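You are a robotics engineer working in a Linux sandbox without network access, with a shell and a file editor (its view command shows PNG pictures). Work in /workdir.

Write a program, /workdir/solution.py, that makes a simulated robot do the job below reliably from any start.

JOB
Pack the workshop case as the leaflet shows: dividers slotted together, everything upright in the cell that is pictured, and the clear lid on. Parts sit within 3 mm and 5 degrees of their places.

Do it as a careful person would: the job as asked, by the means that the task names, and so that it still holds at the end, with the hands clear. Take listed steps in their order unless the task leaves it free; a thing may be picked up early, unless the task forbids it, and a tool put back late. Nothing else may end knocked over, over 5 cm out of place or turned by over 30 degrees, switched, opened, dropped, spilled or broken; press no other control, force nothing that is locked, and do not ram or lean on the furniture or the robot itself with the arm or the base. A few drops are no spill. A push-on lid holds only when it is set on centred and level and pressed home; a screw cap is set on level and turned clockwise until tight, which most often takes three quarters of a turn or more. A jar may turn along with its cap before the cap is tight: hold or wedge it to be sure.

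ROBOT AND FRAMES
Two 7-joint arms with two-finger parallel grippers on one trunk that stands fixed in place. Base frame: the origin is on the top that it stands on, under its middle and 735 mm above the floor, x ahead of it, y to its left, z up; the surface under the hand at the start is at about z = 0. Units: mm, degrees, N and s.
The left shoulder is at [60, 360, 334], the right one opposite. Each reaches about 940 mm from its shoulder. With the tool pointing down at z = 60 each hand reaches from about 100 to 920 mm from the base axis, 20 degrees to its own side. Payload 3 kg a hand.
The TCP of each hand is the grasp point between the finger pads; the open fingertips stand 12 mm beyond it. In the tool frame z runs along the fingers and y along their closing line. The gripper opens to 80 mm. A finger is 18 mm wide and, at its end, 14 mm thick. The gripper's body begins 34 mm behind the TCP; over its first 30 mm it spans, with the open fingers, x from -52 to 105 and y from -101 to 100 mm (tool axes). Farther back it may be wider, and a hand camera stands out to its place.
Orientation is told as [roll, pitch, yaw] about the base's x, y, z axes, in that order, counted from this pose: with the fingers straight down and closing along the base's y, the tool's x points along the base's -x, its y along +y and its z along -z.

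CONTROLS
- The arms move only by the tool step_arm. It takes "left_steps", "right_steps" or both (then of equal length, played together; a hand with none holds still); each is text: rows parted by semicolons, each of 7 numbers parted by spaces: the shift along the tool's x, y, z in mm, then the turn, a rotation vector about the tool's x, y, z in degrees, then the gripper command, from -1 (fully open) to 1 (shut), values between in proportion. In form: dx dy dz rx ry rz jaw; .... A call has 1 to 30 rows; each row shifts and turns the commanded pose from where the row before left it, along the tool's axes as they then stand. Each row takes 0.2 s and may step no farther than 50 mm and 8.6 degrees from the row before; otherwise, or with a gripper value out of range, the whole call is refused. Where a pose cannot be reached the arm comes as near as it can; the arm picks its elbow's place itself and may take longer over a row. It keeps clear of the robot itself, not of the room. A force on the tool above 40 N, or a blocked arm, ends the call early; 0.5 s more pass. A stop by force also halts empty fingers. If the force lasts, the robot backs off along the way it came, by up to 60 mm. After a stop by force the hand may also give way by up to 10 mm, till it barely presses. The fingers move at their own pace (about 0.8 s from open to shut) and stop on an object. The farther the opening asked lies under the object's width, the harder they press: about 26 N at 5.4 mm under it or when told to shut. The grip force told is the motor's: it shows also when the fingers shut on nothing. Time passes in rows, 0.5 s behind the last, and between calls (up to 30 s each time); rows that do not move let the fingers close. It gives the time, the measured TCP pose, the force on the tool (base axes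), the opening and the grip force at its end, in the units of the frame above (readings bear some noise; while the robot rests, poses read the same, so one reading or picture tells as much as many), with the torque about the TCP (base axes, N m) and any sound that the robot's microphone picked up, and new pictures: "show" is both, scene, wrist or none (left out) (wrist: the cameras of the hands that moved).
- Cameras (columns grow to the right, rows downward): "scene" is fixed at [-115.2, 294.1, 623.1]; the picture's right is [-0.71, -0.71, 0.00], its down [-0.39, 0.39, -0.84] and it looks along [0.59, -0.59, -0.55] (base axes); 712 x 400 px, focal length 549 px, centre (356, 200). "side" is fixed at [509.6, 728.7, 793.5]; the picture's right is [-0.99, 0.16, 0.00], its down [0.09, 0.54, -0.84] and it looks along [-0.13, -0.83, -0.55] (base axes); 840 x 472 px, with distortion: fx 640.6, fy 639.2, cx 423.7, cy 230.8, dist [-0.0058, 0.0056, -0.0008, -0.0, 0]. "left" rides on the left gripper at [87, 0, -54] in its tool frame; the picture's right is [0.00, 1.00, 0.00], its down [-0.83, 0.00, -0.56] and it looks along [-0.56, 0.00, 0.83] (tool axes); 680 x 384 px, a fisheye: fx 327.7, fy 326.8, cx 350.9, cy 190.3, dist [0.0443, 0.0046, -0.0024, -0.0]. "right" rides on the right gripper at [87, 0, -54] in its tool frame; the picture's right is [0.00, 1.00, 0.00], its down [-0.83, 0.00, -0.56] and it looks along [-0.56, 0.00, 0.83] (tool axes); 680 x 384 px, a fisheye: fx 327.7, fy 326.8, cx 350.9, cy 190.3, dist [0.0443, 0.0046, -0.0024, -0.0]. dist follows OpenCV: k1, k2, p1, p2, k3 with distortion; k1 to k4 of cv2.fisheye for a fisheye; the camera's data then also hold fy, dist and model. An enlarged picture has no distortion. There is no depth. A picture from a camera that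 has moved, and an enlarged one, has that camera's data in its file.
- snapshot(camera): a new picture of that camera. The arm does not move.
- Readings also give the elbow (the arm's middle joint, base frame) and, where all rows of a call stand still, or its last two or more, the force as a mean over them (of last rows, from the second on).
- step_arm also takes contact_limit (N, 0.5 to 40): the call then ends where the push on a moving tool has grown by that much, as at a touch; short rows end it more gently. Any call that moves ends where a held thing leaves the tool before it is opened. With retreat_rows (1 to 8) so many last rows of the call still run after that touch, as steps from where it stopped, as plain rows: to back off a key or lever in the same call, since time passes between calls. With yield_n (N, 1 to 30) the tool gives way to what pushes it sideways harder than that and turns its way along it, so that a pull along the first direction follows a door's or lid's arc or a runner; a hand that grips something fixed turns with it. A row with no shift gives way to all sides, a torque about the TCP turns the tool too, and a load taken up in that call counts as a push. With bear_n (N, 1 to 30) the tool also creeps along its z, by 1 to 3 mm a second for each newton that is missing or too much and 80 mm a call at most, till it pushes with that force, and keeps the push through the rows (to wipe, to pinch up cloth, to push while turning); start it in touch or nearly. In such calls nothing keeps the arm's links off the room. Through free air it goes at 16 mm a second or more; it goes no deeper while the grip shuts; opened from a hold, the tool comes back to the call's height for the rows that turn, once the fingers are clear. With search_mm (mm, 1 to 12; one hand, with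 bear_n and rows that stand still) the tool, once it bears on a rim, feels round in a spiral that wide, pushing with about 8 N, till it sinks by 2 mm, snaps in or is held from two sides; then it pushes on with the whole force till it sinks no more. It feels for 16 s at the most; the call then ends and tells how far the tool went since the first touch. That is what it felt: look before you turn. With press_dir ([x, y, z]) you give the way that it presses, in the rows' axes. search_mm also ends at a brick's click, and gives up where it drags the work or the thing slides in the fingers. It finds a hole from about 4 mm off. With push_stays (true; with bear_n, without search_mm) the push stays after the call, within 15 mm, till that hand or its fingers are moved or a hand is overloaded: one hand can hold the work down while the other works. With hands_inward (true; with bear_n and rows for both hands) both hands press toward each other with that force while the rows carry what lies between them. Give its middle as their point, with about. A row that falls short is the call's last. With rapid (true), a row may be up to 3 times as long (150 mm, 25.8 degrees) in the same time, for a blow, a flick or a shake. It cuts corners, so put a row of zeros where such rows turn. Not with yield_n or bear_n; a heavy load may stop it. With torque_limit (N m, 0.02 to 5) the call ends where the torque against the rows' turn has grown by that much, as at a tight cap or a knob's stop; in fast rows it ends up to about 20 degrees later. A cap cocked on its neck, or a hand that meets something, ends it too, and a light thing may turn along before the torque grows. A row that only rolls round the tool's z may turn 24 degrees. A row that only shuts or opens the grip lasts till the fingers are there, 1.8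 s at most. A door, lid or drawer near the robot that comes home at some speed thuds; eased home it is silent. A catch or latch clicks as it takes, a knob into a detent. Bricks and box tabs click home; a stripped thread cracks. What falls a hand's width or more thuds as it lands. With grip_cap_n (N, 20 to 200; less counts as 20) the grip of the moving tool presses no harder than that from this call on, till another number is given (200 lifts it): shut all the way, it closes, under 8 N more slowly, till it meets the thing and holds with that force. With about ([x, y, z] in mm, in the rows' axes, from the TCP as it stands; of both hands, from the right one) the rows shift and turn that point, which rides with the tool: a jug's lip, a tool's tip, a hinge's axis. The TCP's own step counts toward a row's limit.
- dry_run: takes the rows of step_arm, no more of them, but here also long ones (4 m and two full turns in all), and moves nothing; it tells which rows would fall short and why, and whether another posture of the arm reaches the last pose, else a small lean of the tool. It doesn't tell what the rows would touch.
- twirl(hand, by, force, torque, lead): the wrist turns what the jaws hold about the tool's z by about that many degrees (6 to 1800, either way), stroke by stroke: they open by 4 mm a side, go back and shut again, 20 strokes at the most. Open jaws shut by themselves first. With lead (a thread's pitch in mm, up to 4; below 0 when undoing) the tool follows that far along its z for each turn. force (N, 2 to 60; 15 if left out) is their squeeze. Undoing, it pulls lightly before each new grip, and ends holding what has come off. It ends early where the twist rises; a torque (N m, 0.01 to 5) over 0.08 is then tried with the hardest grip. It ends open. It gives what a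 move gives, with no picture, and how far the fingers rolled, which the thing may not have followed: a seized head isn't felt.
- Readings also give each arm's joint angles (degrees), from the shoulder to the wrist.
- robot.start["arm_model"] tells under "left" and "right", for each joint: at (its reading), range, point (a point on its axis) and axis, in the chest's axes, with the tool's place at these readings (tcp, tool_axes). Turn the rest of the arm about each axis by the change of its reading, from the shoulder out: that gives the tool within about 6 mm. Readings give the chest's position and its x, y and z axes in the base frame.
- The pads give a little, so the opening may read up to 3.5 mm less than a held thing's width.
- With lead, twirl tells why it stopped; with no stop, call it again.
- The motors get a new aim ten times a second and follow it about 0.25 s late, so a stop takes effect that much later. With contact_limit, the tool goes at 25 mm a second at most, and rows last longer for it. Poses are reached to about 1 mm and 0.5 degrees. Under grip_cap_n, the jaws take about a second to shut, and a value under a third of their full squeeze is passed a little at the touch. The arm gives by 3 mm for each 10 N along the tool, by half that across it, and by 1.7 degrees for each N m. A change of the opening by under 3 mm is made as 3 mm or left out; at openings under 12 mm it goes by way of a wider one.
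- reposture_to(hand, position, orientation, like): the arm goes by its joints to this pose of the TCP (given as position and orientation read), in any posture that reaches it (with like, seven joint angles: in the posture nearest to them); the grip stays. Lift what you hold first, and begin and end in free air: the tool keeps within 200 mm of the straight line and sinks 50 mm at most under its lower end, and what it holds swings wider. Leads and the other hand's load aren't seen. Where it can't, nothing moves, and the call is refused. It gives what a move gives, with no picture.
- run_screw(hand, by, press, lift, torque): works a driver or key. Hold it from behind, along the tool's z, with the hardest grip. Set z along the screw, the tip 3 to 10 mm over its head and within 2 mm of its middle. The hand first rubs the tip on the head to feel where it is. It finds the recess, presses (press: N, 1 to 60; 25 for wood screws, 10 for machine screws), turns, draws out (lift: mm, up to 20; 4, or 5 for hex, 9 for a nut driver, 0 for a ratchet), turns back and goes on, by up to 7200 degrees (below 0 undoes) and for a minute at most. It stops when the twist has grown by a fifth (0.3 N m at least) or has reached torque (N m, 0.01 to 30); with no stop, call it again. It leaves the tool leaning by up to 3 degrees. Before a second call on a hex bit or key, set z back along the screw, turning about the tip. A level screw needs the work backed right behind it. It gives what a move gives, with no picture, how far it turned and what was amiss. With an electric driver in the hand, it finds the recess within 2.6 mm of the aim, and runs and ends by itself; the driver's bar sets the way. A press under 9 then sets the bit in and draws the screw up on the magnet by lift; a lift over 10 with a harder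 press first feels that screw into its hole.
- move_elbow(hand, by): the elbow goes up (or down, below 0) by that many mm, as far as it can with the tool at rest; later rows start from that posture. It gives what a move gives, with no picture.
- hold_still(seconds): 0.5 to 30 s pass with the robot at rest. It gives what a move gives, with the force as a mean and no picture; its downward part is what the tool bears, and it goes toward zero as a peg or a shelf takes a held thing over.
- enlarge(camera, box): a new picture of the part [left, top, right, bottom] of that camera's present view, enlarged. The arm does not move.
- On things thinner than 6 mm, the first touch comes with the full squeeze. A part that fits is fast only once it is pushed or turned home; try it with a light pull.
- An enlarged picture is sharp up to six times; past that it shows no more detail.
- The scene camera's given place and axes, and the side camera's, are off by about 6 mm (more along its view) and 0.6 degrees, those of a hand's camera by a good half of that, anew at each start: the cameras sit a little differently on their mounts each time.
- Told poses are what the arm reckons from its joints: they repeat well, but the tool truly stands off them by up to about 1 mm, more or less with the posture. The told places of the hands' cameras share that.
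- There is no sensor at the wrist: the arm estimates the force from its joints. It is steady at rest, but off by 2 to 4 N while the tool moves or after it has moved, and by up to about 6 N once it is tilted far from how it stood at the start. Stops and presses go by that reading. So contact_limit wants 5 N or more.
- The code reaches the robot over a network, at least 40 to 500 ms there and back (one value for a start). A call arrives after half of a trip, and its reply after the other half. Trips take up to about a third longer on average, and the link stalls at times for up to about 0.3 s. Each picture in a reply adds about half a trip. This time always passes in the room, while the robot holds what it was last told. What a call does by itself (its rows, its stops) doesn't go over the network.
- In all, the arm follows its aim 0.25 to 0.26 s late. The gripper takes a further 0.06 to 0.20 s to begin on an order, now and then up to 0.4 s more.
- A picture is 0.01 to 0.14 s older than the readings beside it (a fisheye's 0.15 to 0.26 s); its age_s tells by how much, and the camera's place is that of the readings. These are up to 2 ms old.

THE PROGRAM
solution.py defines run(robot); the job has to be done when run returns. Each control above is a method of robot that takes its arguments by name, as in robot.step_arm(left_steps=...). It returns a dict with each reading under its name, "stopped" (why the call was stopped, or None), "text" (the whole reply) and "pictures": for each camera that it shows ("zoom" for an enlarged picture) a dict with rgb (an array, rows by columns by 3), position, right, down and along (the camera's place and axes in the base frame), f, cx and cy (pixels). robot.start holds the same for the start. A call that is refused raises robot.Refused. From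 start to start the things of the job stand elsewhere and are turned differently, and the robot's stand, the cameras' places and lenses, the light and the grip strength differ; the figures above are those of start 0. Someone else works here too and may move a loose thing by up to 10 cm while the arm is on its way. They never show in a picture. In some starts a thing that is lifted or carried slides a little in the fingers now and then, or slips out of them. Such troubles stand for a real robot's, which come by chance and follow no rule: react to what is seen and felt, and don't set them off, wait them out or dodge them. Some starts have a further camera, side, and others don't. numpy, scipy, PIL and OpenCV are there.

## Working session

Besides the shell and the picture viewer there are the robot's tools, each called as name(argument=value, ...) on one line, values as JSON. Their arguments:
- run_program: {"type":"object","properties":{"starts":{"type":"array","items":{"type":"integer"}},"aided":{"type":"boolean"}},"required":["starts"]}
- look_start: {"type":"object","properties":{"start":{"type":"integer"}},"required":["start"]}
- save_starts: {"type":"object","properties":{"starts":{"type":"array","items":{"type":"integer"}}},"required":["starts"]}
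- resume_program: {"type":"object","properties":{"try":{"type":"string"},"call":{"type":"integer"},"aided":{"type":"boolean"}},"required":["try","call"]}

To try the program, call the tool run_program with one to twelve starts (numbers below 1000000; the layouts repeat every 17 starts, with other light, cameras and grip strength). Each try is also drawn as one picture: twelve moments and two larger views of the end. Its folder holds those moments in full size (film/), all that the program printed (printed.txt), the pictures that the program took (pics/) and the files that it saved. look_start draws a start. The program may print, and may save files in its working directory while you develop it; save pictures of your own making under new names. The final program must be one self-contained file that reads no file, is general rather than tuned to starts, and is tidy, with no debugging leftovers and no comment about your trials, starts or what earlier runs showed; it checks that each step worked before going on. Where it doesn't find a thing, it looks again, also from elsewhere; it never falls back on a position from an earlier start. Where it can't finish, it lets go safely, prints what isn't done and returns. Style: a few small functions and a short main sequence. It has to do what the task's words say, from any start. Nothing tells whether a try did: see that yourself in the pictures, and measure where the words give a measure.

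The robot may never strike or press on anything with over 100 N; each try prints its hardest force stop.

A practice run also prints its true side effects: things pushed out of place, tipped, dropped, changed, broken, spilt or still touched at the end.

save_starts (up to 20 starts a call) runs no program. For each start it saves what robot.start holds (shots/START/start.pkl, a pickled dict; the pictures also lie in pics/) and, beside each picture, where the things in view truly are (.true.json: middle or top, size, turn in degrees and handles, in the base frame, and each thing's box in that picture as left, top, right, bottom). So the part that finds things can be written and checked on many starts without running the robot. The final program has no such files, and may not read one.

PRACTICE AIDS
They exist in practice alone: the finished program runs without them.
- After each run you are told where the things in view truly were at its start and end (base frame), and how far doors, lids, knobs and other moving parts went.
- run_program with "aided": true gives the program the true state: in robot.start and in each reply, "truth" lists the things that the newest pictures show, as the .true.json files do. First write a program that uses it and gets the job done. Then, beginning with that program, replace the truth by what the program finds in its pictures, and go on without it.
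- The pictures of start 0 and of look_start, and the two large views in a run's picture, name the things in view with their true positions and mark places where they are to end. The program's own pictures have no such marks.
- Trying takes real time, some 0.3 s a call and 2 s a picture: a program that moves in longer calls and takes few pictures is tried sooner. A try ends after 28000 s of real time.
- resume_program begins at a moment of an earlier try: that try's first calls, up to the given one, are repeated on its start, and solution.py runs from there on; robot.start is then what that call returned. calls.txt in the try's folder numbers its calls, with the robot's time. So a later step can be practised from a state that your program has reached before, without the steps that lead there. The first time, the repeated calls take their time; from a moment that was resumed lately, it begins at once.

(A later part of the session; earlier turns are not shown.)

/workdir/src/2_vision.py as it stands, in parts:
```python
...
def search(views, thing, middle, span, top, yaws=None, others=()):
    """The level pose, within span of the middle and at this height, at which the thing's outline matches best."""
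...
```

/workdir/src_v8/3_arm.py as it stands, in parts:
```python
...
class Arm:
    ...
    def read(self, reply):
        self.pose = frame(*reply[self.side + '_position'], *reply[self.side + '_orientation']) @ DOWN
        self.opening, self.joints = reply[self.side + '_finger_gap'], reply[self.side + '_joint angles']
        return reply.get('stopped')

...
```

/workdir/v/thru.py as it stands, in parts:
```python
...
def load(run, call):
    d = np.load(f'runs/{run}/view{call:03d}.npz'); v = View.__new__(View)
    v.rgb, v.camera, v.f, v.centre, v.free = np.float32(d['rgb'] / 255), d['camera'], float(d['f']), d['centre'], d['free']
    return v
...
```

View /workdir/v/a.png

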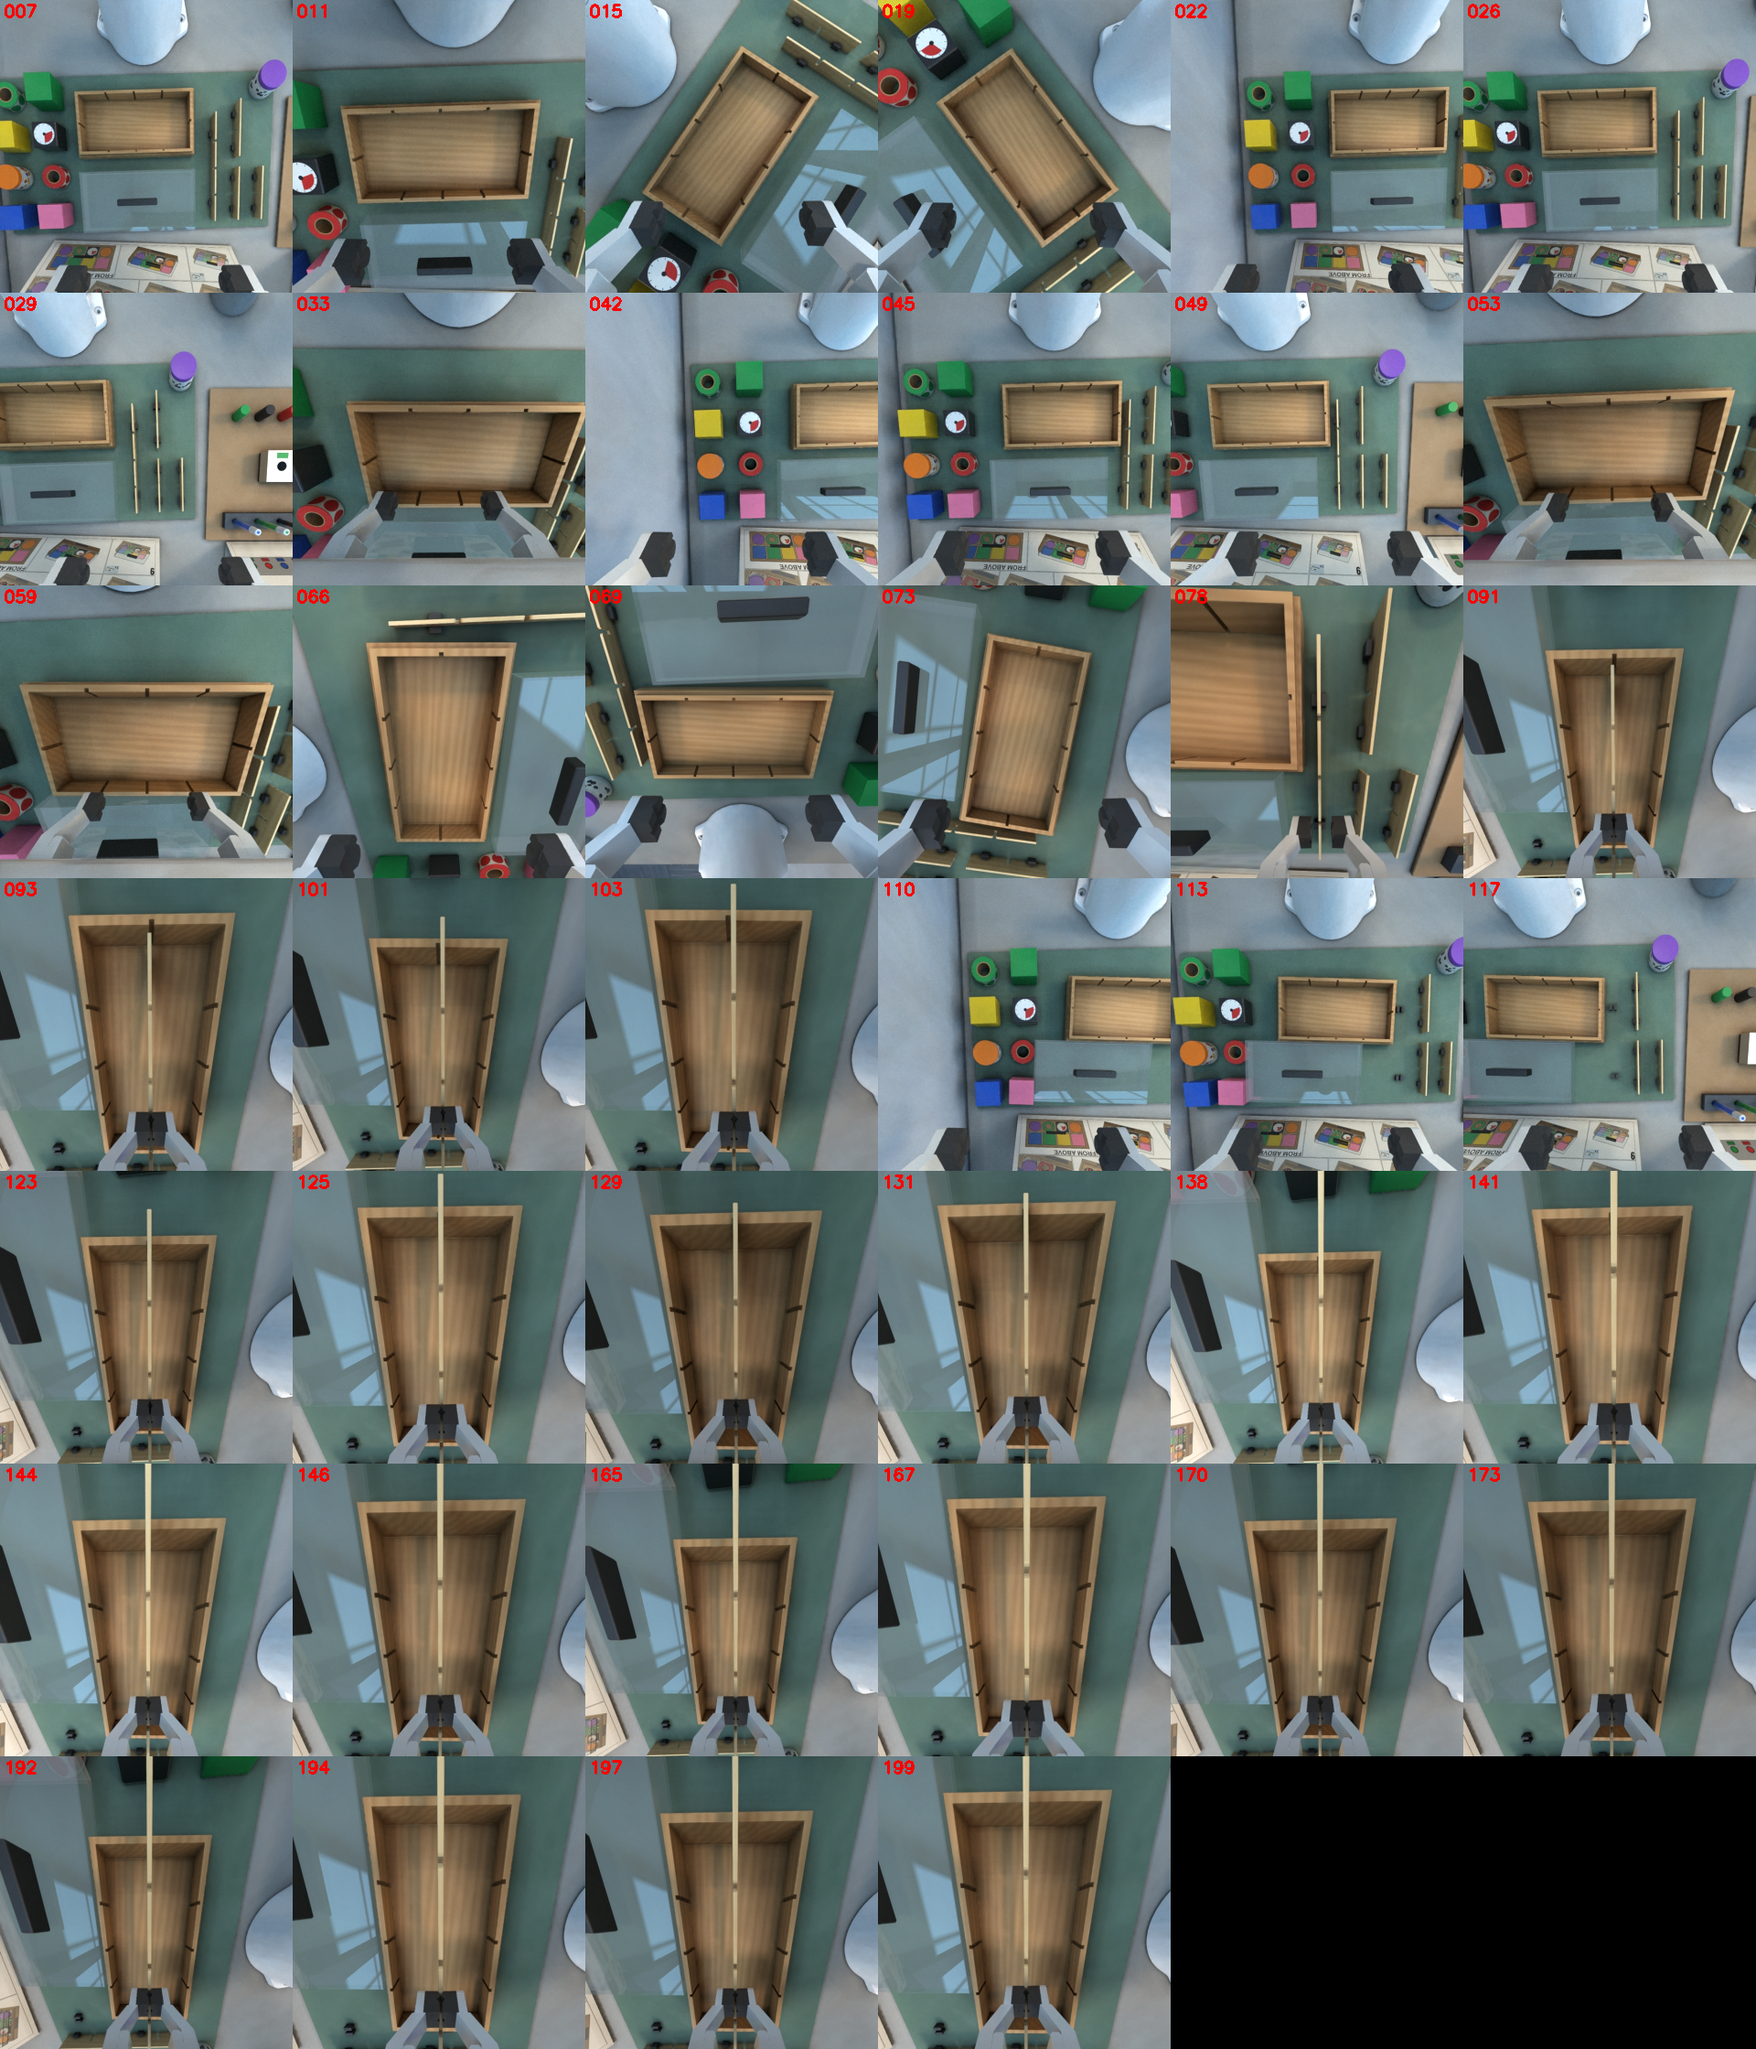

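run_program(starts=[1,2,3,5,8,21], aided=true)

```text
start 1: the program ran to its end; ended at 1179 s after 667 calls; force stops 0; side effects: none; picture: runs/064_start1/film.png
truly, at the start (base frame, mm): workshop case middle [250.0, -363.0, 25.0], turned -89.0 degrees; long divider middle [343.0, -197.0, 22.0], turned 1.0 degrees; short divider middle [397.0, -146.0, 22.0], turned 1.0 degrees; short divider middle [396.0, -96.0, 22.0], turned 1.0 degrees; short divider middle [262.0, -148.0, 22.0], turned 1.0 degrees; pink note cube middle [437.0, -541.0, 31.0], turned -89.0 degrees; yellow note cube middle [273.0, -625.0, 31.0], turned -89.0 degrees; green note cube middle [187.0, -544.0, 31.0], turned -89.0 degrees; blue note cube middle [438.0, -623.0, 31.0], turned -89.0 degrees; pin tub middle [355.0, -624.0, 31.0], turned -89.0 degrees; timer middle [272.0, -543.0, 28.0], turned -89.0 degrees; magnet tub middle [171.0, -96.0, 31.0], turned -89.0 degrees; red sticker roll middle [354.0, -542.0, 19.0], turned -89.0 degrees; green sticker roll middle [188.0, -626.0, 19.0], turned -89.0 degrees; clear lid middle [410.0, -361.0, 37.0], turned -89.0 degrees; blue ink cartridge middle [487.0, 15.0, 60.0], turned -90.0 degrees
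truly, at the end (base frame, mm): workshop case middle [269.0, -369.0, 25.0], turned -90.0 degrees; long divider middle [270.0, -369.0, 28.0], turned -90.0 degrees; short divider middle [270.0, -313.0, 28.0], turned 0.0 degrees; short divider middle [269.0, -369.0, 28.0], turned 0.0 degrees; short divider middle [269.0, -426.0, 28.0], turned 0.0 degrees; pink note cube middle [298.0, -285.0, 37.0], turned -91.0 degrees; yellow note cube middle [299.0, -343.0, 37.0], turned 180.0 degrees; green note cube middle [297.0, -398.0, 37.0], turned -90.0 degrees; blue note cube middle [298.0, -453.0, 37.0], turned 90.0 degrees; pin tub middle [243.0, -285.0, 37.0], turned -120.0 degrees; timer middle [242.0, -341.0, 34.0], turned -91.0 degrees; magnet tub middle [241.0, -454.0, 37.0], turned -90.0 degrees; red sticker roll middle [239.0, -395.0, 25.0], turned -82.0 degrees; green sticker roll middle [241.0, -397.0, 47.0], turned -124.0 degrees; clear lid middle [269.0, -369.0, 63.0], turned -90.0 degrees; red barrel middle [487.0, 265.0, 55.0], turned -90.0 degrees
the pin tub lies askew in its cell
the magnet tub lies askew in its cell
the magnet tub is not where it was looked for
the green roll has left the hand
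the green roll lies askew in its cell
the green roll lies askew in its cell
the green roll lies askew in its cell
the green roll lies askew in its cell
The case is packed and its lid is on.

start 2: the program ran to its end; ended at 758 s after 477 calls; force stops 0; side effects: none; picture: runs/064_start2/film.png
truly, at the start (base frame, mm): workshop case middle [287.0, -369.0, 25.0], turned -89.0 degrees; long divider middle [379.0, -203.0, 22.0], turned 1.0 degrees; short divider middle [433.0, -152.0, 22.0], turned 1.0 degrees; short divider middle [432.0, -102.0, 22.0], turned 1.0 degrees; short divider middle [298.0, -154.0, 22.0], turned 1.0 degrees; pink note cube middle [475.0, -546.0, 31.0], turned -89.0 degrees; yellow note cube middle [312.0, -631.0, 31.0], turned -89.0 degrees; green note cube middle [225.0, -550.0, 31.0], turned -89.0 degrees; blue note cube middle [477.0, -628.0, 31.0], turned -89.0 degrees; pin tub middle [394.0, -629.0, 31.0], turned -89.0 degrees; timer middle [310.0, -549.0, 28.0], turned -89.0 degrees; magnet tub middle [207.0, -103.0, 31.0], turned -89.0 degrees; red sticker roll middle [392.0, -547.0, 19.0], turned -89.0 degrees; green sticker roll middle [227.0, -632.0, 19.0], turned -89.0 degrees; clear lid middle [447.0, -366.0, 37.0], turned -89.0 degrees; blue ink cartridge middle [487.0, 15.0, 60.0], turned -90.0 degrees
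truly, at the end (base frame, mm): workshop case middle [284.0, -372.0, 25.0], turned -90.0 degrees; long divider middle [284.0, -372.0, 28.0], turned -90.0 degrees; short divider middle [284.0, -371.0, 28.0], turned 0.0 degrees; short divider middle [285.0, -428.0, 28.0], turned 0.0 degrees; short divider middle [284.0, -315.0, 28.0], turned 0.0 degrees; pink note cube middle [312.0, -288.0, 37.0], turned -90.0 degrees; yellow note cube middle [312.0, -345.0, 37.0], turned -180.0 degrees; green note cube middle [312.0, -400.0, 37.0], turned -90.0 degrees; blue note cube middle [313.0, -455.0, 37.0], turned 90.0 degrees; pin tub middle [257.0, -285.0, 37.0], turned -122.0 degrees; timer middle [256.0, -343.0, 34.0], turned -90.0 degrees; magnet tub middle [257.0, -456.0, 37.0], turned -88.0 degrees; red sticker roll middle [255.0, -401.0, 25.0], turned -89.0 degrees; green sticker roll middle [257.0, -400.0, 47.0], turned -84.0 degrees; clear lid middle [284.0, -372.0, 63.0], turned -90.0 degrees; red barrel middle [487.0, 265.0, 55.0], turned -90.0 degrees
the magnet tub lies askew in its cell
the green roll lies askew in its cell
The case is packed and its lid is on.

start 3: the program ran to its end; ended at 741 s after 508 calls; force stops 0; side effects: none; picture: runs/064_start3/film.png
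truly, at the start (base frame, mm): workshop case middle [298.0, -374.0, 25.0], turned -88.0 degrees; long divider middle [389.0, -207.0, 22.0], turned 2.0 degrees; short divider middle [442.0, -155.0, 22.0], turned 2.0 degrees; short divider middle [441.0, -105.0, 22.0], turned 2.0 degrees; short divider middle [307.0, -159.0, 22.0], turned 2.0 degrees; pink note cube middle [488.0, -549.0, 31.0], turned -88.0 degrees; yellow note cube middle [326.0, -636.0, 31.0], turned -88.0 degrees; green note cube middle [238.0, -556.0, 31.0], turned -88.0 degrees; blue note cube middle [490.0, -631.0, 31.0], turned -88.0 degrees; pin tub middle [407.0, -633.0, 31.0], turned -88.0 degrees; timer middle [323.0, -554.0, 28.0], turned -88.0 degrees; magnet tub middle [216.0, -109.0, 31.0], turned -88.0 degrees; red sticker roll middle [405.0, -551.0, 19.0], turned -88.0 degrees; green sticker roll middle [241.0, -638.0, 19.0], turned -88.0 degrees; clear lid middle [458.0, -370.0, 37.0], turned -88.0 degrees; blue ink cartridge middle [487.0, 15.0, 60.0], turned -90.0 degrees
truly, at the end (base frame, mm): workshop case middle [298.0, -376.0, 25.0], turned -88.0 degrees; long divider middle [298.0, -376.0, 28.0], turned -88.0 degrees; short divider middle [298.0, -375.0, 28.0], turned 2.0 degrees; short divider middle [300.0, -432.0, 28.0], turned 2.0 degrees; short divider middle [297.0, -319.0, 28.0], turned 2.0 degrees; pink note cube middle [324.0, -291.0, 37.0], turned -88.0 degrees; yellow note cube middle [325.0, -346.0, 37.0], turned -178.0 degrees; green note cube middle [327.0, -403.0, 37.0], turned -89.0 degrees; blue note cube middle [330.0, -458.0, 37.0], turned 92.0 degrees; pin tub middle [268.0, -293.0, 37.0], turned -132.0 degrees; timer middle [268.0, -348.0,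 34.0], turned -88.0 degrees; magnet tub middle [274.0, -463.0, 37.0], turned -89.0 degrees; red sticker roll middle [271.0, -405.0, 25.0], turned -88.0 degrees; green sticker roll middle [270.0, -405.0, 47.0], turned -113.0 degrees; clear lid middle [299.0, -376.0, 63.0], turned -88.0 degrees; red barrel middle [487.0, 265.0, 55.0], turned -90.0 degrees
the yellow cube is not where it was looked for
the pin tub lies askew in its cell
the red roll lies askew in its cell
the magnet tub lies askew in its cell
the green roll lies askew in its cell
The case is packed and its lid is on.

start 5: the program ran to its end; ended at 772 s after 508 calls; force stops 0; side effects: none; picture: runs/064_start5/film.png
truly, at the start (base frame, mm): workshop case middle [290.0, -375.0, 25.0], turned -89.0 degrees; long divider middle [382.0, -208.0, 22.0], turned 1.0 degrees; short divider middle [436.0, -157.0, 22.0], turned 1.0 degrees; short divider middle [435.0, -107.0, 22.0], turned 1.0 degrees; short divider middle [301.0, -159.0, 22.0], turned 1.0 degrees; pink note cube middle [478.0, -551.0, 31.0], turned -89.0 degrees; yellow note cube middle [314.0, -636.0, 31.0], turned -89.0 degrees; green note cube middle [228.0, -556.0, 31.0], turned -89.0 degrees; blue note cube middle [479.0, -633.0, 31.0], turned -89.0 degrees; pin tub middle [396.0, -635.0, 31.0], turned -89.0 degrees; timer middle [313.0, -554.0, 28.0], turned -89.0 degrees; magnet tub middle [210.0, -108.0, 31.0], turned -89.0 degrees; red sticker roll middle [395.0, -553.0, 19.0], turned -89.0 degrees; green sticker roll middle [229.0, -638.0, 19.0], turned -89.0 degrees; clear lid middle [450.0, -372.0, 37.0], turned -89.0 degrees; blue ink cartridge middle [487.0, 15.0, 60.0], turned -90.0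 degrees
truly, at the end (base frame, mm): workshop case middle [289.0, -373.0, 25.0], turned -88.0 degrees; long divider middle [289.0, -373.0, 28.0], turned -88.0 degrees; short divider middle [287.0, -318.0, 28.0], turned 2.0 degrees; short divider middle [289.0, -374.0, 28.0], turned 2.0 degrees; short divider middle [291.0, -429.0, 28.0], turned 2.0 degrees; pink note cube middle [312.0, -289.0, 37.0], turned -88.0 degrees; yellow note cube middle [315.0, -345.0, 37.0], turned -179.0 degrees; green note cube middle [318.0, -401.0, 37.0], turned -87.0 degrees; blue note cube middle [321.0, -456.0, 37.0], turned 92.0 degrees; pin tub middle [257.0, -292.0, 37.0], turned -138.0 degrees; timer middle [259.0, -346.0, 34.0], turned -87.0 degrees; magnet tub middle [267.0, -461.0, 37.0], turned -91.0 degrees; red sticker roll middle [261.0, -404.0, 25.0], turned -162.0 degrees; green sticker roll middle [264.0, -403.0, 47.0], turned -98.0 degrees; clear lid middle [289.0, -373.0, 63.0], turned -88.0 degrees; red barrel middle [487.0, 265.0, 55.0], turned -90.0 degrees
the pin tub lies askew in its cell
something is in the way of the red roll
the red roll lies askew in its cell
the magnet tub lies askew in its cell
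the green roll lies askew in its cell
The case is packed and its lid is on.

start 8: the program ran to its end; ended at 674 s after 485 calls; force stops 0; side effects: none; picture: runs/064_start8/film.png
truly, at the start (base frame, mm): workshop case middle [307.0, -370.0, 25.0], turned -90.0 degrees; long divider middle [402.0, -205.0, 22.0], turned 0.0 degrees; short divider middle [457.0, -155.0, 22.0], turned 0.0 degrees; short divider middle [457.0, -105.0, 22.0], turned 0.0 degrees; short divider middle [322.0, -155.0, 22.0], turned 0.0 degrees; pink note cube middle [492.0, -550.0, 31.0], turned -90.0 degrees; yellow note cube middle [327.0, -632.0, 31.0], turned -90.0 degrees; green note cube middle [242.0, -550.0, 31.0], turned -90.0 degrees; blue note cube middle [492.0, -632.0, 31.0], turned -90.0 degrees; pin tub middle [409.0, -632.0, 31.0], turned -90.0 degrees; timer middle [327.0, -550.0, 28.0], turned -90.0 degrees; magnet tub middle [232.0, -102.0, 31.0], turned -90.0 degrees; red sticker roll middle [409.0, -550.0, 19.0], turned -90.0 degrees; green sticker roll middle [242.0, -632.0, 19.0], turned -90.0 degrees; clear lid middle [467.0, -370.0, 37.0], turned -90.0 degrees; blue ink cartridge middle [487.0, 15.0, 60.0], turned -90.0 degrees
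truly, at the end (base frame, mm): workshop case middle [305.0, -370.0, 25.0], turned -91.0 degrees; long divider middle [305.0, -370.0, 28.0], turned -91.0 degrees; short divider middle [305.0, -369.0, 28.0], turned -1.0 degrees; short divider middle [305.0, -425.0, 28.0], turned -1.0 degrees; short divider middle [306.0, -313.0, 28.0], turned -1.0 degrees; pink note cube middle [333.0, -285.0, 37.0], turned -91.0 degrees; yellow note cube middle [333.0, -342.0, 37.0], turned -91.0 degrees; green note cube middle [333.0, -397.0, 37.0], turned -91.0 degrees; blue note cube middle [331.0, -454.0, 37.0], turned -1.0 degrees; pin tub middle [277.0, -286.0, 37.0], turned -151.0 degrees; timer middle [277.0, -341.0, 34.0], turned -91.0 degrees; magnet tub middle [276.0, -453.0, 37.0], turned -91.0 degrees; red sticker roll middle [277.0, -397.0, 25.0], turned -90.0 degrees; green sticker roll middle [277.0, -398.0, 47.0], turned -119.0 degrees; clear lid middle [304.0, -370.0, 63.0], turned -91.0 degrees; red barrel middle [487.0, 265.0, 55.0], turned -90.0 degrees
the red roll lies askew in its cell
the magnet tub lies askew in its cell
the green roll lies askew in its cell
The case is packed and its lid is on.

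start 21: the program ran to its end; ended at 701 s after 495 calls; force stops 0; side effects: none; picture: runs/064_start21/film.png
truly, at the start (base frame, mm): workshop case middle [263.0, -375.0, 25.0], turned -88.0 degrees; long divider middle [353.0, -207.0, 22.0], turned 2.0 degrees; short divider middle [407.0, -156.0, 22.0], turned 2.0 degrees; short divider middle [406.0, -106.0, 22.0], turned 2.0 degrees; short divider middle [272.0, -160.0, 22.0], turned 2.0 degrees; pink note cube middle [453.0, -550.0, 31.0], turned -88.0 degrees; yellow note cube middle [291.0, -636.0, 31.0], turned -88.0 degrees; green note cube middle [204.0, -557.0, 31.0], turned -88.0 degrees; blue note cube middle [456.0, -631.0, 31.0], turned -88.0 degrees; pin tub middle [373.0, -634.0, 31.0], turned -88.0 degrees; timer middle [289.0, -554.0, 28.0], turned -88.0 degrees; magnet tub middle [181.0, -109.0, 31.0], turned -88.0 degrees; red sticker roll middle [370.0, -552.0, 19.0], turned -88.0 degrees; green sticker roll middle [206.0, -639.0, 19.0], turned -88.0 degrees; clear lid middle [423.0, -370.0, 37.0], turned -88.0 degrees; blue ink cartridge middle [487.0, 15.0, 60.0], turned -90.0 degrees
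truly, at the end (base frame, mm): workshop case middle [283.0, -375.0, 25.0], turned -88.0 degrees; long divider middle [283.0, -375.0, 28.0], turned -88.0 degrees; short divider middle [282.0, -318.0, 28.0], turned 2.0 degrees; short divider middle [285.0, -431.0, 28.0], turned 2.0 degrees; short divider middle [284.0, -375.0, 28.0], turned 2.0 degrees; pink note cube middle [310.0, -290.0, 37.0], turned -89.0 degrees; yellow note cube middle [311.0, -346.0, 37.0], turned -179.0 degrees; green note cube middle [312.0, -403.0, 37.0], turned -88.0 degrees; blue note cube middle [314.0, -458.0, 37.0], turned 92.0 degrees; pin tub middle [254.0, -291.0, 37.0], turned -117.0 degrees; timer middle [254.0, -347.0, 34.0], turned -88.0 degrees; magnet tub middle [258.0, -458.0, 37.0], turned -86.0 degrees; red sticker roll middle [255.0, -406.0, 25.0], turned -89.0 degrees; green sticker roll middle [256.0, -403.0, 47.0], turned -88.0 degrees; clear lid middle [283.0, -375.0, 63.0], turned -88.0 degrees; red barrel middle [487.0, 265.0, 55.0], turned -90.0 degrees
the pin tub lies askew in its cell
the magnet tub lies askew in its cell
the green roll lies askew in its cell
The case is packed and its lid is on.
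```

```bash
cd /workdir && cat > v/rubs.sh <<'EOF'
#!/bin/bash
for r in "$@"; do echo "== $r"; awk '/SHIFT/ {p=1} /^pick/ {p=0} /^rub/ {p=1} p' runs/$r/log.txt | grep "SHIFT\|note result\|note rub\|TROUBLE\|^track" | sed -E 's/ +/ /g; s/\[ /[/g; s/ \]/]/g; s/note result/R/; s/note rub/rub/; s/(\.[0-9])[0-9]/\1/g' | tr '\n' ' ' | sed 's/ SHIFT/\n/g' | cut -c1-330 | grep .; done
EOF
chmod +x v/rubs.sh; v/rubs.sh $(cd runs; ls -d 064_*); echo; awk '/SHIFT magnet/ {p=1} p' runs/064_start5/log.txt | grep -v "!" | sed -E 's/ +/ /g; s/\[ /[/g' | cut -c1-190 | head -50
```

```text
== 064_start1
 pin tub [1.9 1.9]  R [1.9 1.5 0. 1.1]  rub [-1.7 1.9 0.0]  R [-0.2 1.0 -0. 1.0] 
 red roll [-1.9 1.9]  R [0.3 1.5 0.2 0.4] 
 magnet tub [1.9 1.9]  R [1.9 2.4 0.0 1.2]  rub [-2.7 2.2 0.1]  TROUBLE call 453 the magnet tub is not where it was looked for track_down [call 464 t 760] magnet tub  R [0.9 0.7 0.4 1.1] 
 green roll [-0.0 -4.0]  R [0.1 -2.4 -0.2 5.1]  rub [5.3 0.0 8.1]  R [-0.4 -0.3 -0.0 4.2]  rub [3.1 -0.5 7.0]  R [-0.5 -1.0 0. 0.9]  rub [0.6 -5.8 8.0]  R [0.5 -0.1 0.0 3.9]  rub [0.3 -2.3 7.8]  R [-0.5 -0.6 -0. 0.2] 
== 064_start2
 pin tub [-1.9 1.9]  R [-1.6 0.8 0.0 0.5] 
 red roll [1.9 -1.9]  R [1.6 -1.3 0.0 0.7] 
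 magnet tub [-1.9 1.9]  R [-2.2 0.2 0.1 0.5]  rub [-0.1 -2.2 0.0]  R [-0.0 0.8 0. 1.1] 
 green roll [-1.5 3.2]  R [-0.2 0.4 0.2 4.8]  rub [-2.1 -2.9 9.3]  R [0. 1.2 -0. 0.4] 
== 064_start21
 pin tub [-1.9 -1.9]  R [-2.0 -1.6 -0.1 0.1]  rub [1.5 -2.2 0.1]  R [0.0 1.0 0. 0.5] 
 red roll [1.9 -1.9]  R [2.2 -1.1 0.0 1.1] 
 magnet tub [-1.9 -1.9]  R [-2.1 -1.1 0.2 0.7]  rub [1.0 -2.0 0.0]  R [-1.4 0.6 0.0 0.9] 
 green roll [2.8 -2.7]  R [0.8 0.2 0.0 3.5]  rub [1.8 1.5 7.3]  R [-0.4 -0.2 0. 0.6] 
== 064_start3
 pin tub [1.9 -1.9]  R [2.6 -2.2 -0.1 1.1]  rub [2.0 2.5 0.2]  R [1.1 0.6 -0. 0.6] 
 red roll [1.9 1.9]  R [2.2 1.9 0.0 1.5]  rub [-1.6 2.0 0.1]  R [0.4 0.2 -0. 1.2] 
 magnet tub [-1.9 1.9]  R [-1.5 2.2 -0.0 0.6]  rub [-2.4 -1.7 0.1]  R [-0.1 1.2 -0. 1.1] 
 green roll [4.0 -2.6]  R [1.2 -1.3 0.0 5.0]  rub [1.5 4.2 7.6]  R [0.5 -0.6 -0. 0.9] 
== 064_start5
 pin tub [1.9 1.9]  R [2.3 1.2 -0.4 1.2]  rub [-1.5 2.1 0.1]  R [0.7 1.1 0. 0.7] 
 red roll [-1.9 1.9]  R [-1.8 1.1 0.1 0.9]  rub [-0.8 -1.7 0.2]  R [0.1 1. -0. 1.2] 
 magnet tub [-1.9 -1.9]  R [-0.8 -1.7 0.2 1.2]  rub [2.0 -0.7 0.2]  R [-0.4 0.4 -0. 1.2] 
 green roll [0.0 -4.8]  R [0.1 -2.0 -0.4 4.3]  rub [4.4 0.2 7.2]  R [0.6 -1.4 0. 0.3] 
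== 064_start8
 pin tub [1.9 -1.9]  R [1.3 -0.9 -0.0 0.8] 
 red roll [1.9 1.9]  R [1.3 1.8 0.0 1.4]  rub [-1.5 1.4 0.2]  R [0.0 0.7 -0. 1.2] 
 magnet tub [-1.9 1.9]  R [-2.6 1.0 0.1 0.6]  rub [-0.9 -2.7 0.2]  R [-0.5 0.3 -0. 1.0] 
 green roll [4.1 -0.4]  R [2.0 0.4 0.1 6.0]  rub [0.2 5.1 7.8]  R [0.7 0.2 -0.0 0.3] 

 SHIFT magnet tub [-1.9 -1.9]
 fit 428 case [288.14 -373.69 42.12 -0.26 -0.02 -89.11] d [0.56 -0.07 0.12 -0.26 -0.02 -0.04] sup 0.86 score 0.00 TRUE [288.0, -374.0] top 42.0 yaw -89.0 tilt 0
 fit 428 magnet tub [259.81 -457.25 58.43 -0.77 0.4 1.18] d [-1.7 0.9 -0.85 -0.75 0.14 0. ] sup 0.84 score 0.00 TRUE [260.0, -458.0] top 59.0 yaw -92.0 tilt 0
 note result [-0.89 -1.7 0.28 1.24]
rub [call 428 t 654] magnet tub
 fit 431 case [288.25 -373.59 42.17 -0.21 -0.04 -89.11] d [-0.1 0.11 0.17 -0.21 -0.04 -0. ] sup 0.92 score 0.00 TRUE [288.0, -374.0] top 42.0 yaw -89.0 tilt 0
 fit 431 magnet tub [259.61 -457.21 59.2 -0.23 -0.06 -89.12] d [-0.82 -2. -0.15 -0.02 -0.01 -0.01] sup 0.81 score 0.00 TRUE [260.0, -458.0] top 59.0 yaw -92.0 tilt 0
 note rub [2.02 -0.78 0.24]
 fit 437 case [288.14 -373.5 42.22 -0.2 -0.05 -89.09] d [-0.09 -0.11 0.22 -0.2 -0.05 0.02] sup 0.92 score 0.00 TRUE [288.0, -374.0] top 42.0 yaw -89.0 tilt 0
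 fit 437 magnet tub [261.99 -457.41 58.74 -0.62 -0.92 -89.09] d [-0.49 0.47 -0.66 -0.41 -0.87 -0. ] sup 0.83 score 0.00 TRUE [262.0, -458.0] top 59.0 yaw -92.0 tilt 0
 note result [-0.49 0.47 -0. 1.22]
pick [call 437 t 667] green roll right yaw 60 lean 48 off [0. 0. 6.72] twist 0 gap 62
 fit 440 green roll [229.05 -637.05 30.28 -0.01 0.05 1.11] d [0.1 -0.02 -0.07 0.01 -0. 1.11] sup 0.88 score 0.00 TRUE [230.0, -637.0] top 30.0 yaw -89.0 tilt 0
put_in [call 446 t 683] right green roll gap 48.7 yaw 46 drop 9.1
 fit 450 green roll [260.21 -401.22 98.03 -0.82 0.16 -13.99] d [-0.57 -0.01 0.45 -0.5 0.24 0. ] sup 0.75 score 0.00 TRUE [261.0, -402.0] top 98.0 yaw -104.0 tilt 0
 fit 450 green roll [260.22 -401.23 97.95 -0.52 0.17 -13.98] d [0.65 -0.74 4.36 -0.52 0.17 0. ] sup 0.75 score 0.64 TRUE [261.0, -402.0] top 98.0 yaw -104.0 tilt 0
 fit 452 case [288.12 -373.67 42.39 -0.08 0.09 -89.15] d [0.17 -0.02 0.39 -0.08 0.09 -0.06] sup 0.87 score 0.00 TRUE [288.0, -374.0] top 42.0 yaw -89.0 tilt 0
 fit 455 green roll [260.16 -401.96 75.25 0.47 0.88 -13.99] d [-0.28 0.09 -0.18 0.23 0.48 0. ] sup 0.80 score 0.00 TRUE [261.0, -402.0] top 75.0 yaw -104.0 tilt 1
 fit 457 case [287.85 -373.82 42.23 -0.07 0.06 -89.08] d [0.15 -0.27 0.23 -0.07 0.06 0.08] sup 0.81 score 0.00 TRUE [288.0, -374.0] top 42.0 yaw -89.0 tilt 0
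 note left [0.02 0.18 12.11 -0.15 0.19 -0.44] 11.732599622913497
 SHIFT green roll [0.01 -4.87]
 fit 465 case [288.15 -373.62 42.34 -0.16 0.19 -89.09] d [-0.2 0.31 0.34 -0.16 0.19 -0.01] sup 0.66 score 0.00 TRUE [288.0, -374.0] top 42.0 yaw -89.0 tilt 0
 fit 465 green roll [258.62 -402.33 60.67 -0.71 3.86 -14.5 ] d [-1.92 -0.71 2.34 -0.85 3.65 0.01] sup 0.93 score 0.34 TRUE [258.0, -403.0] top 65.0 yaw -104.0 tilt 7
 note result [0.18 -2.04 -0.43 4.31]
rub [call 465 t 702] green roll
 fit 468 case [288.27 -373.06 42.03 -0.13 -0.03 -89.08] d [-0.56 0.12 0.03 -0.13 -0.03 0.01] sup 0.74 score 0.00 TRUE [288.0, -374.0] top 42.0 yaw -89.0 tilt 0
 fit 468 case [288.27 -373.06 42.03 -0.13 -0.03 -89.08] d [-0.56 0.12 0.03 -0.13 -0.03 0.01] sup 0.74 score 0.49 TRUE [288.0, -374.0] top 42.0 yaw -89.0 tilt 0
 fit 468 green roll [259.06 -401.72 60.67 -1.95 6.96 -14.55] d [0.27 0.7 0.02 -1.24 3.1 -0. ] sup 0.81 score 0.00 TRUE [258.0, -403.0] top 65.0 yaw -104.0 tilt 7
 note rub [4.42 0.27 7.23]
 fit 474 case [288.14 -373.54 42.08 -0.17 -0.03 -89.1 ] d [0.48 -0.14 0.08 -0.17 -0.03 -0.03] sup 0.78 score 0.00 TRUE [288.0, -374.0] top 42.0 yaw -89.0 tilt 0
 fit 474 case [288.14 -373.54 42.08 -0.17 -0.03 -89.1 ] d [0.48 -0.14 0.08 -0.17 -0.03 -0.03] sup 0.78 score 0.52 TRUE [288.0, -374.0] top 42.0 yaw -89.0 tilt 0
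 fit 474 green roll [259.24 -402.66 58.23 0.11 0.47 -89.1 ] d [0.67 -1.4 0.04 0.28 0.5 0. ] sup 0.92 score 0.00 TRUE [259.0, -403.0] top 58.0 yaw -105.0 tilt 0
 note result [0.67 -1.4 0. 0.38]
pick [call 474 t 718] lid left yaw -270 lean 24 off [0. 0. -3.38] twist 0 gap 26
 fit 478 lid [426.76 -391.77 64.6 0.12 -0.16 89.65] d [-0.74 0.28 0.02 0.19 -0.1 -0.39] sup 0.85 score 0.00 TRUE [427.0, -392.0] top 65.0 yaw -90.0 tilt 0
put_in [call 484 t 740] left lid gap 14.0 yaw -269 drop 0.0
 fit 487 case [287.99 -374.3 42.33 -0.02 -0.04 -89.45] d [0.75 -0.16 0.33 -0.02 -0.04 -0.35] sup 0.52 score 0.00 TRUE [288.0, -374.0] top 42.0 yaw -89.0 tilt 0
 fit 487 green roll [258.85 -403.17 58.19 0.05 -0.24 -89.45] d [-0.07 -0.01 -0.17 0.07 -0.2 0. ] sup 0.88 score 0.20 TRUE [259.0, -403.0] top 58.0 yaw -105.0 tilt 0
 fit 490 lid [287.64 -374.03 129.16 0.11 0.39 90.36] d [0.02 0.46 -0.03 -0.01 0.15 0.01] sup 0.78 score 0.00 TRUE [288.0, -374.0] top 131.0 yaw -89.0 tilt 0
 fit 490 lid [287.61 -374.05 129.18 0.05 0.38 90.35] d [1. 0.48 -0.01 0.05 0.38 0. ] sup 0.80 score 0.50 TRUE [288.0, -374.0] top 131.0 yaw -89.0 tilt 0
 fit 492 case [287.68 -374. 42.25 -0.05 -0.03 -89.46] d [-0.3 -0.31 0.25 -0.05 -0.03 -0.01] sup 0.58 score 0.00 TRUE [288.0, -374.0] top 42.0 yaw -89.0 tilt 0
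 fit 495 lid [287.49 -373.65 107.68 -0.14 -0.31 90.86] d [0.24 -0.1 -0.2 -0. 0.01 0.03] sup 0.78 score 0.21 TRUE [288.0, -374.0] top 109.0 yaw -89.0 tilt 0
 fit 495 lid [287.53 -373.65 107.67 -0.07 -0.31 90.87] d [0.23 -0.14 -0.21 -0.07 -0.31 0.04] sup 0.76 score 0.46 TRUE [288.0, -374.0] top 109.0 yaw -89.0 tilt 0
 fit 497 case [287.7 -373.98 42.04 -0.08 -0.08 -89.41] d [-0.01 0.02 0.04 -0.08 -0.08 0.06] sup 0.62 score 0.00 TRUE [288.0, -374.0] top 42.0 yaw -89.0 tilt 0
 note left [-0.52 -0.14 -0.66 0.05 0.01 -0.15] 0.0
 fit 505 lid [288.32 -373.34 90.7 0.15 -0.17 91.28] d [0.57 -0.56 -0.34 0.07 -0.25 0.3 ] sup 0.85 score 0.18 TRUE [289.0, -373.0] top 91.0 yaw -88.0 tilt 0
 note result [-0.57 0.56 0.69 0.94]
END t 772.1 calls 508 real 901
```

```bash
cd /workdir && cat > v/jumps.py <<'EOF'
import glob, pickle, sys, re, numpy as np
def things(r):
    t = r.get('truth'); return (t['things'] if isinstance(t, dict) else t) if t else None
for d in sorted(sum((glob.glob(f'runs/{p}_*') for p in sys.argv[1:]), [])):
    try: calls = pickle.load(open(d + '/calls.pkl', 'rb'))
    except Exception: continue
    acts = [(int(m[2]), m[1] + ' ' + m[3][:22]) for m in re.finditer(r'^(\w+) \[call (\d+) t \d+\] ?(.*)', open(d + '/log.txt').read(), re.M)]
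    last, case = {}, None
    for i, (n, k, r) in enumerate(calls, 1):
        if n not in ('enlarge', 'snapshot') or not things(r): continue
        for t in things(r):
            if t['name'] == 'workshop case': case = t
        if not case: continue
        a = np.radians(case['yaw']); R = np.array([[np.cos(a), np.sin(a)], [-np.sin(a), np.cos(a)]])
        moved = []
        for t in things(r):
            if not re.search('cube|tub|roll|timer', t['name']): continue
            p = np.array(t['centre'][:2]); q = R @ (p - case['centre'][:2])
            inside = abs(q[0]) < 100 and abs(q[1]) < 40 and t['foot_top_z'][0] < (38 if 'green st' in t['name'] else 16)
            if t['name'] in last and inside:
                j, p0, c0, t0 = last[t['name']]
                dp = p - p0 - (np.array(case['centre'][:2]) - c0)
                if (np.hypot(*dp) > 2.3 and np.hypot(*(p - p0)) > 2.3) or abs(t['yaw'] - t0['yaw']) > 5 or abs(t['tilt'] - t0['tilt']) > 3:
                    act = [s for c, s in acts if c < i][-1]
                    if not (act.startswith('rub') and t['name'].split()[0] in act):
                        moved.append('%s %s yaw %+.0f tilt %d (%d..%d) %s' % (t['name'][:10], dp, t['yaw'] - t0['yaw'], t['tilt'], j, i, act))
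            if inside: last[t['name']] = (i, p, np.array(case['centre'][:2]), t)
            else: last.pop(t['name'], None)
        for m in moved: print(d[5:], m)
    print(d[5:], 'calls', len(calls), 'truth' if case else 'no truth') if case else None
EOF
python3 v/jumps.py 039 041 043 044 048 050 063 064 | grep -v " calls " | cut -c1-150; python3 v/jumps.py 039 041 043 044 048 050 063 064 | grep -c " calls "
```

```text
041_start6 pink note  [ 3. -1.] yaw -1 tilt 0 (621..629) survey 
041_start6 red sticke [0. 0.] yaw +4 tilt 33 (621..629) survey 
041_start6 red sticke [-1.  0.] yaw +3 tilt 26 (647..655) survey 
041_start6 red sticke [0. 2.] yaw +0 tilt 0 (673..681) survey 
043_start1 pink note  [-3.  1.] yaw +1 tilt 0 (414..424) survey 
043_start1 red sticke [2. 2.] yaw +0 tilt 90 (414..424) survey 
043_start1 red sticke [0. 7.] yaw +356 tilt 90 (442..450) survey 
043_start1 red sticke [ 1. -2.] yaw -355 tilt 90 (468..476) survey 
043_start7 red sticke [0. 1.] yaw -6 tilt 91 (386..394) survey 
043_start7 pink note  [ 3. -2.] yaw -2 tilt 0 (412..420) survey 
043_start7 pin tub [3. 0.] yaw -1 tilt 0 (412..420) survey 
043_start7 red sticke [0. 1.] yaw -8 tilt 94 (412..420) survey 
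043_start7 pink note  [ 4. -1.] yaw -3 tilt 0 (438..446) survey 
043_start7 blue note  [-4. -1.] yaw -3 tilt 0 (438..446) survey 
043_start7 pin tub [4. 1.] yaw -3 tilt 0 (438..446) survey 
043_start7 red sticke [-1.  2.] yaw -7 tilt 95 (438..446) survey 
043_start7 red sticke [ 0. -1.] yaw +10 tilt 91 (464..472) survey 
043_start7 red sticke [-1.  1.] yaw -9 tilt 95 (490..498) survey 
043_start7 pink note  [ 5. -2.] yaw -3 tilt 0 (516..524) survey 
043_start7 yellow not [ 1. -3.] yaw -4 tilt 0 (516..524) survey 
043_start7 green note [-2. -2.] yaw -4 tilt 0 (516..524) survey 
043_start7 blue note  [-6. -1.] yaw -4 tilt 0 (516..524) survey 
043_start7 pin tub [5. 0.] yaw -4 tilt 0 (516..524) survey 
043_start7 red sticke [-1.  1.] yaw +7 tilt 90 (516..524) survey 
043_start7 red sticke [-1. 10.] yaw +330 tilt 90 (542..550) survey 
043_start7 red sticke [5. 0.] yaw +2 tilt 90 (588..596) survey 
043_start9 green note [-3.  0.] yaw -1 tilt 0 (599..618) survey 
044_start342 yellow not [ 2. -2.] yaw +1 tilt 0 (328..335) put_in right pin tub gap 48.0
044_start344 magnet tub [ 0. -3.] yaw -4 tilt 0 (422..429) put_in right green roll gap 4
048_start429 yellow not [ 2. -2.] yaw +0 tilt 0 (295..303) put_in right pin tub gap 48.3
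048_start430 pin tub [-3.  3.] yaw -10 tilt 0 (329..345) survey 
063_start0 yellow not [ 2. -2.] yaw +0 tilt 0 (527..535) put_in left lid gap 14.0 yaw 
063_start0 pin tub [ 4. -1.] yaw -6 tilt 0 (527..535) put_in left lid gap 14.0 yaw 
063_start0 magnet tub [-4.  1.] yaw -2 tilt 0 (527..535) put_in left lid gap 14.0 yaw 
063_start1 green stic [-1. -4.] yaw -8 tilt 0 (590..598) put_in left lid gap 14.0 yaw 
064_start1 red sticke [-4.  2.] yaw +8 tilt 0 (598..607) put_in left lid gap 14.0 yaw 
064_start1 green stic [1. 4.] yaw -33 tilt 8 (598..607) put_in left lid gap 14.0 yaw 
064_start5 pink note  [-4. -1.] yaw +1 tilt 0 (497..505) put_in left lid gap 14.0 yaw 
064_start5 pin tub [-4. -2.] yaw -5 tilt 0 (497..505) put_in left lid gap 14.0 yaw 
064_start5 magnet tub [ 4. -4.] yaw +1 tilt 0 (497..505) put_in left lid gap 14.0 yaw 
064_start5 green stic [ 4. -1.] yaw +7 tilt 0 (497..505) put_in left lid gap 14.0 yaw 
44
```

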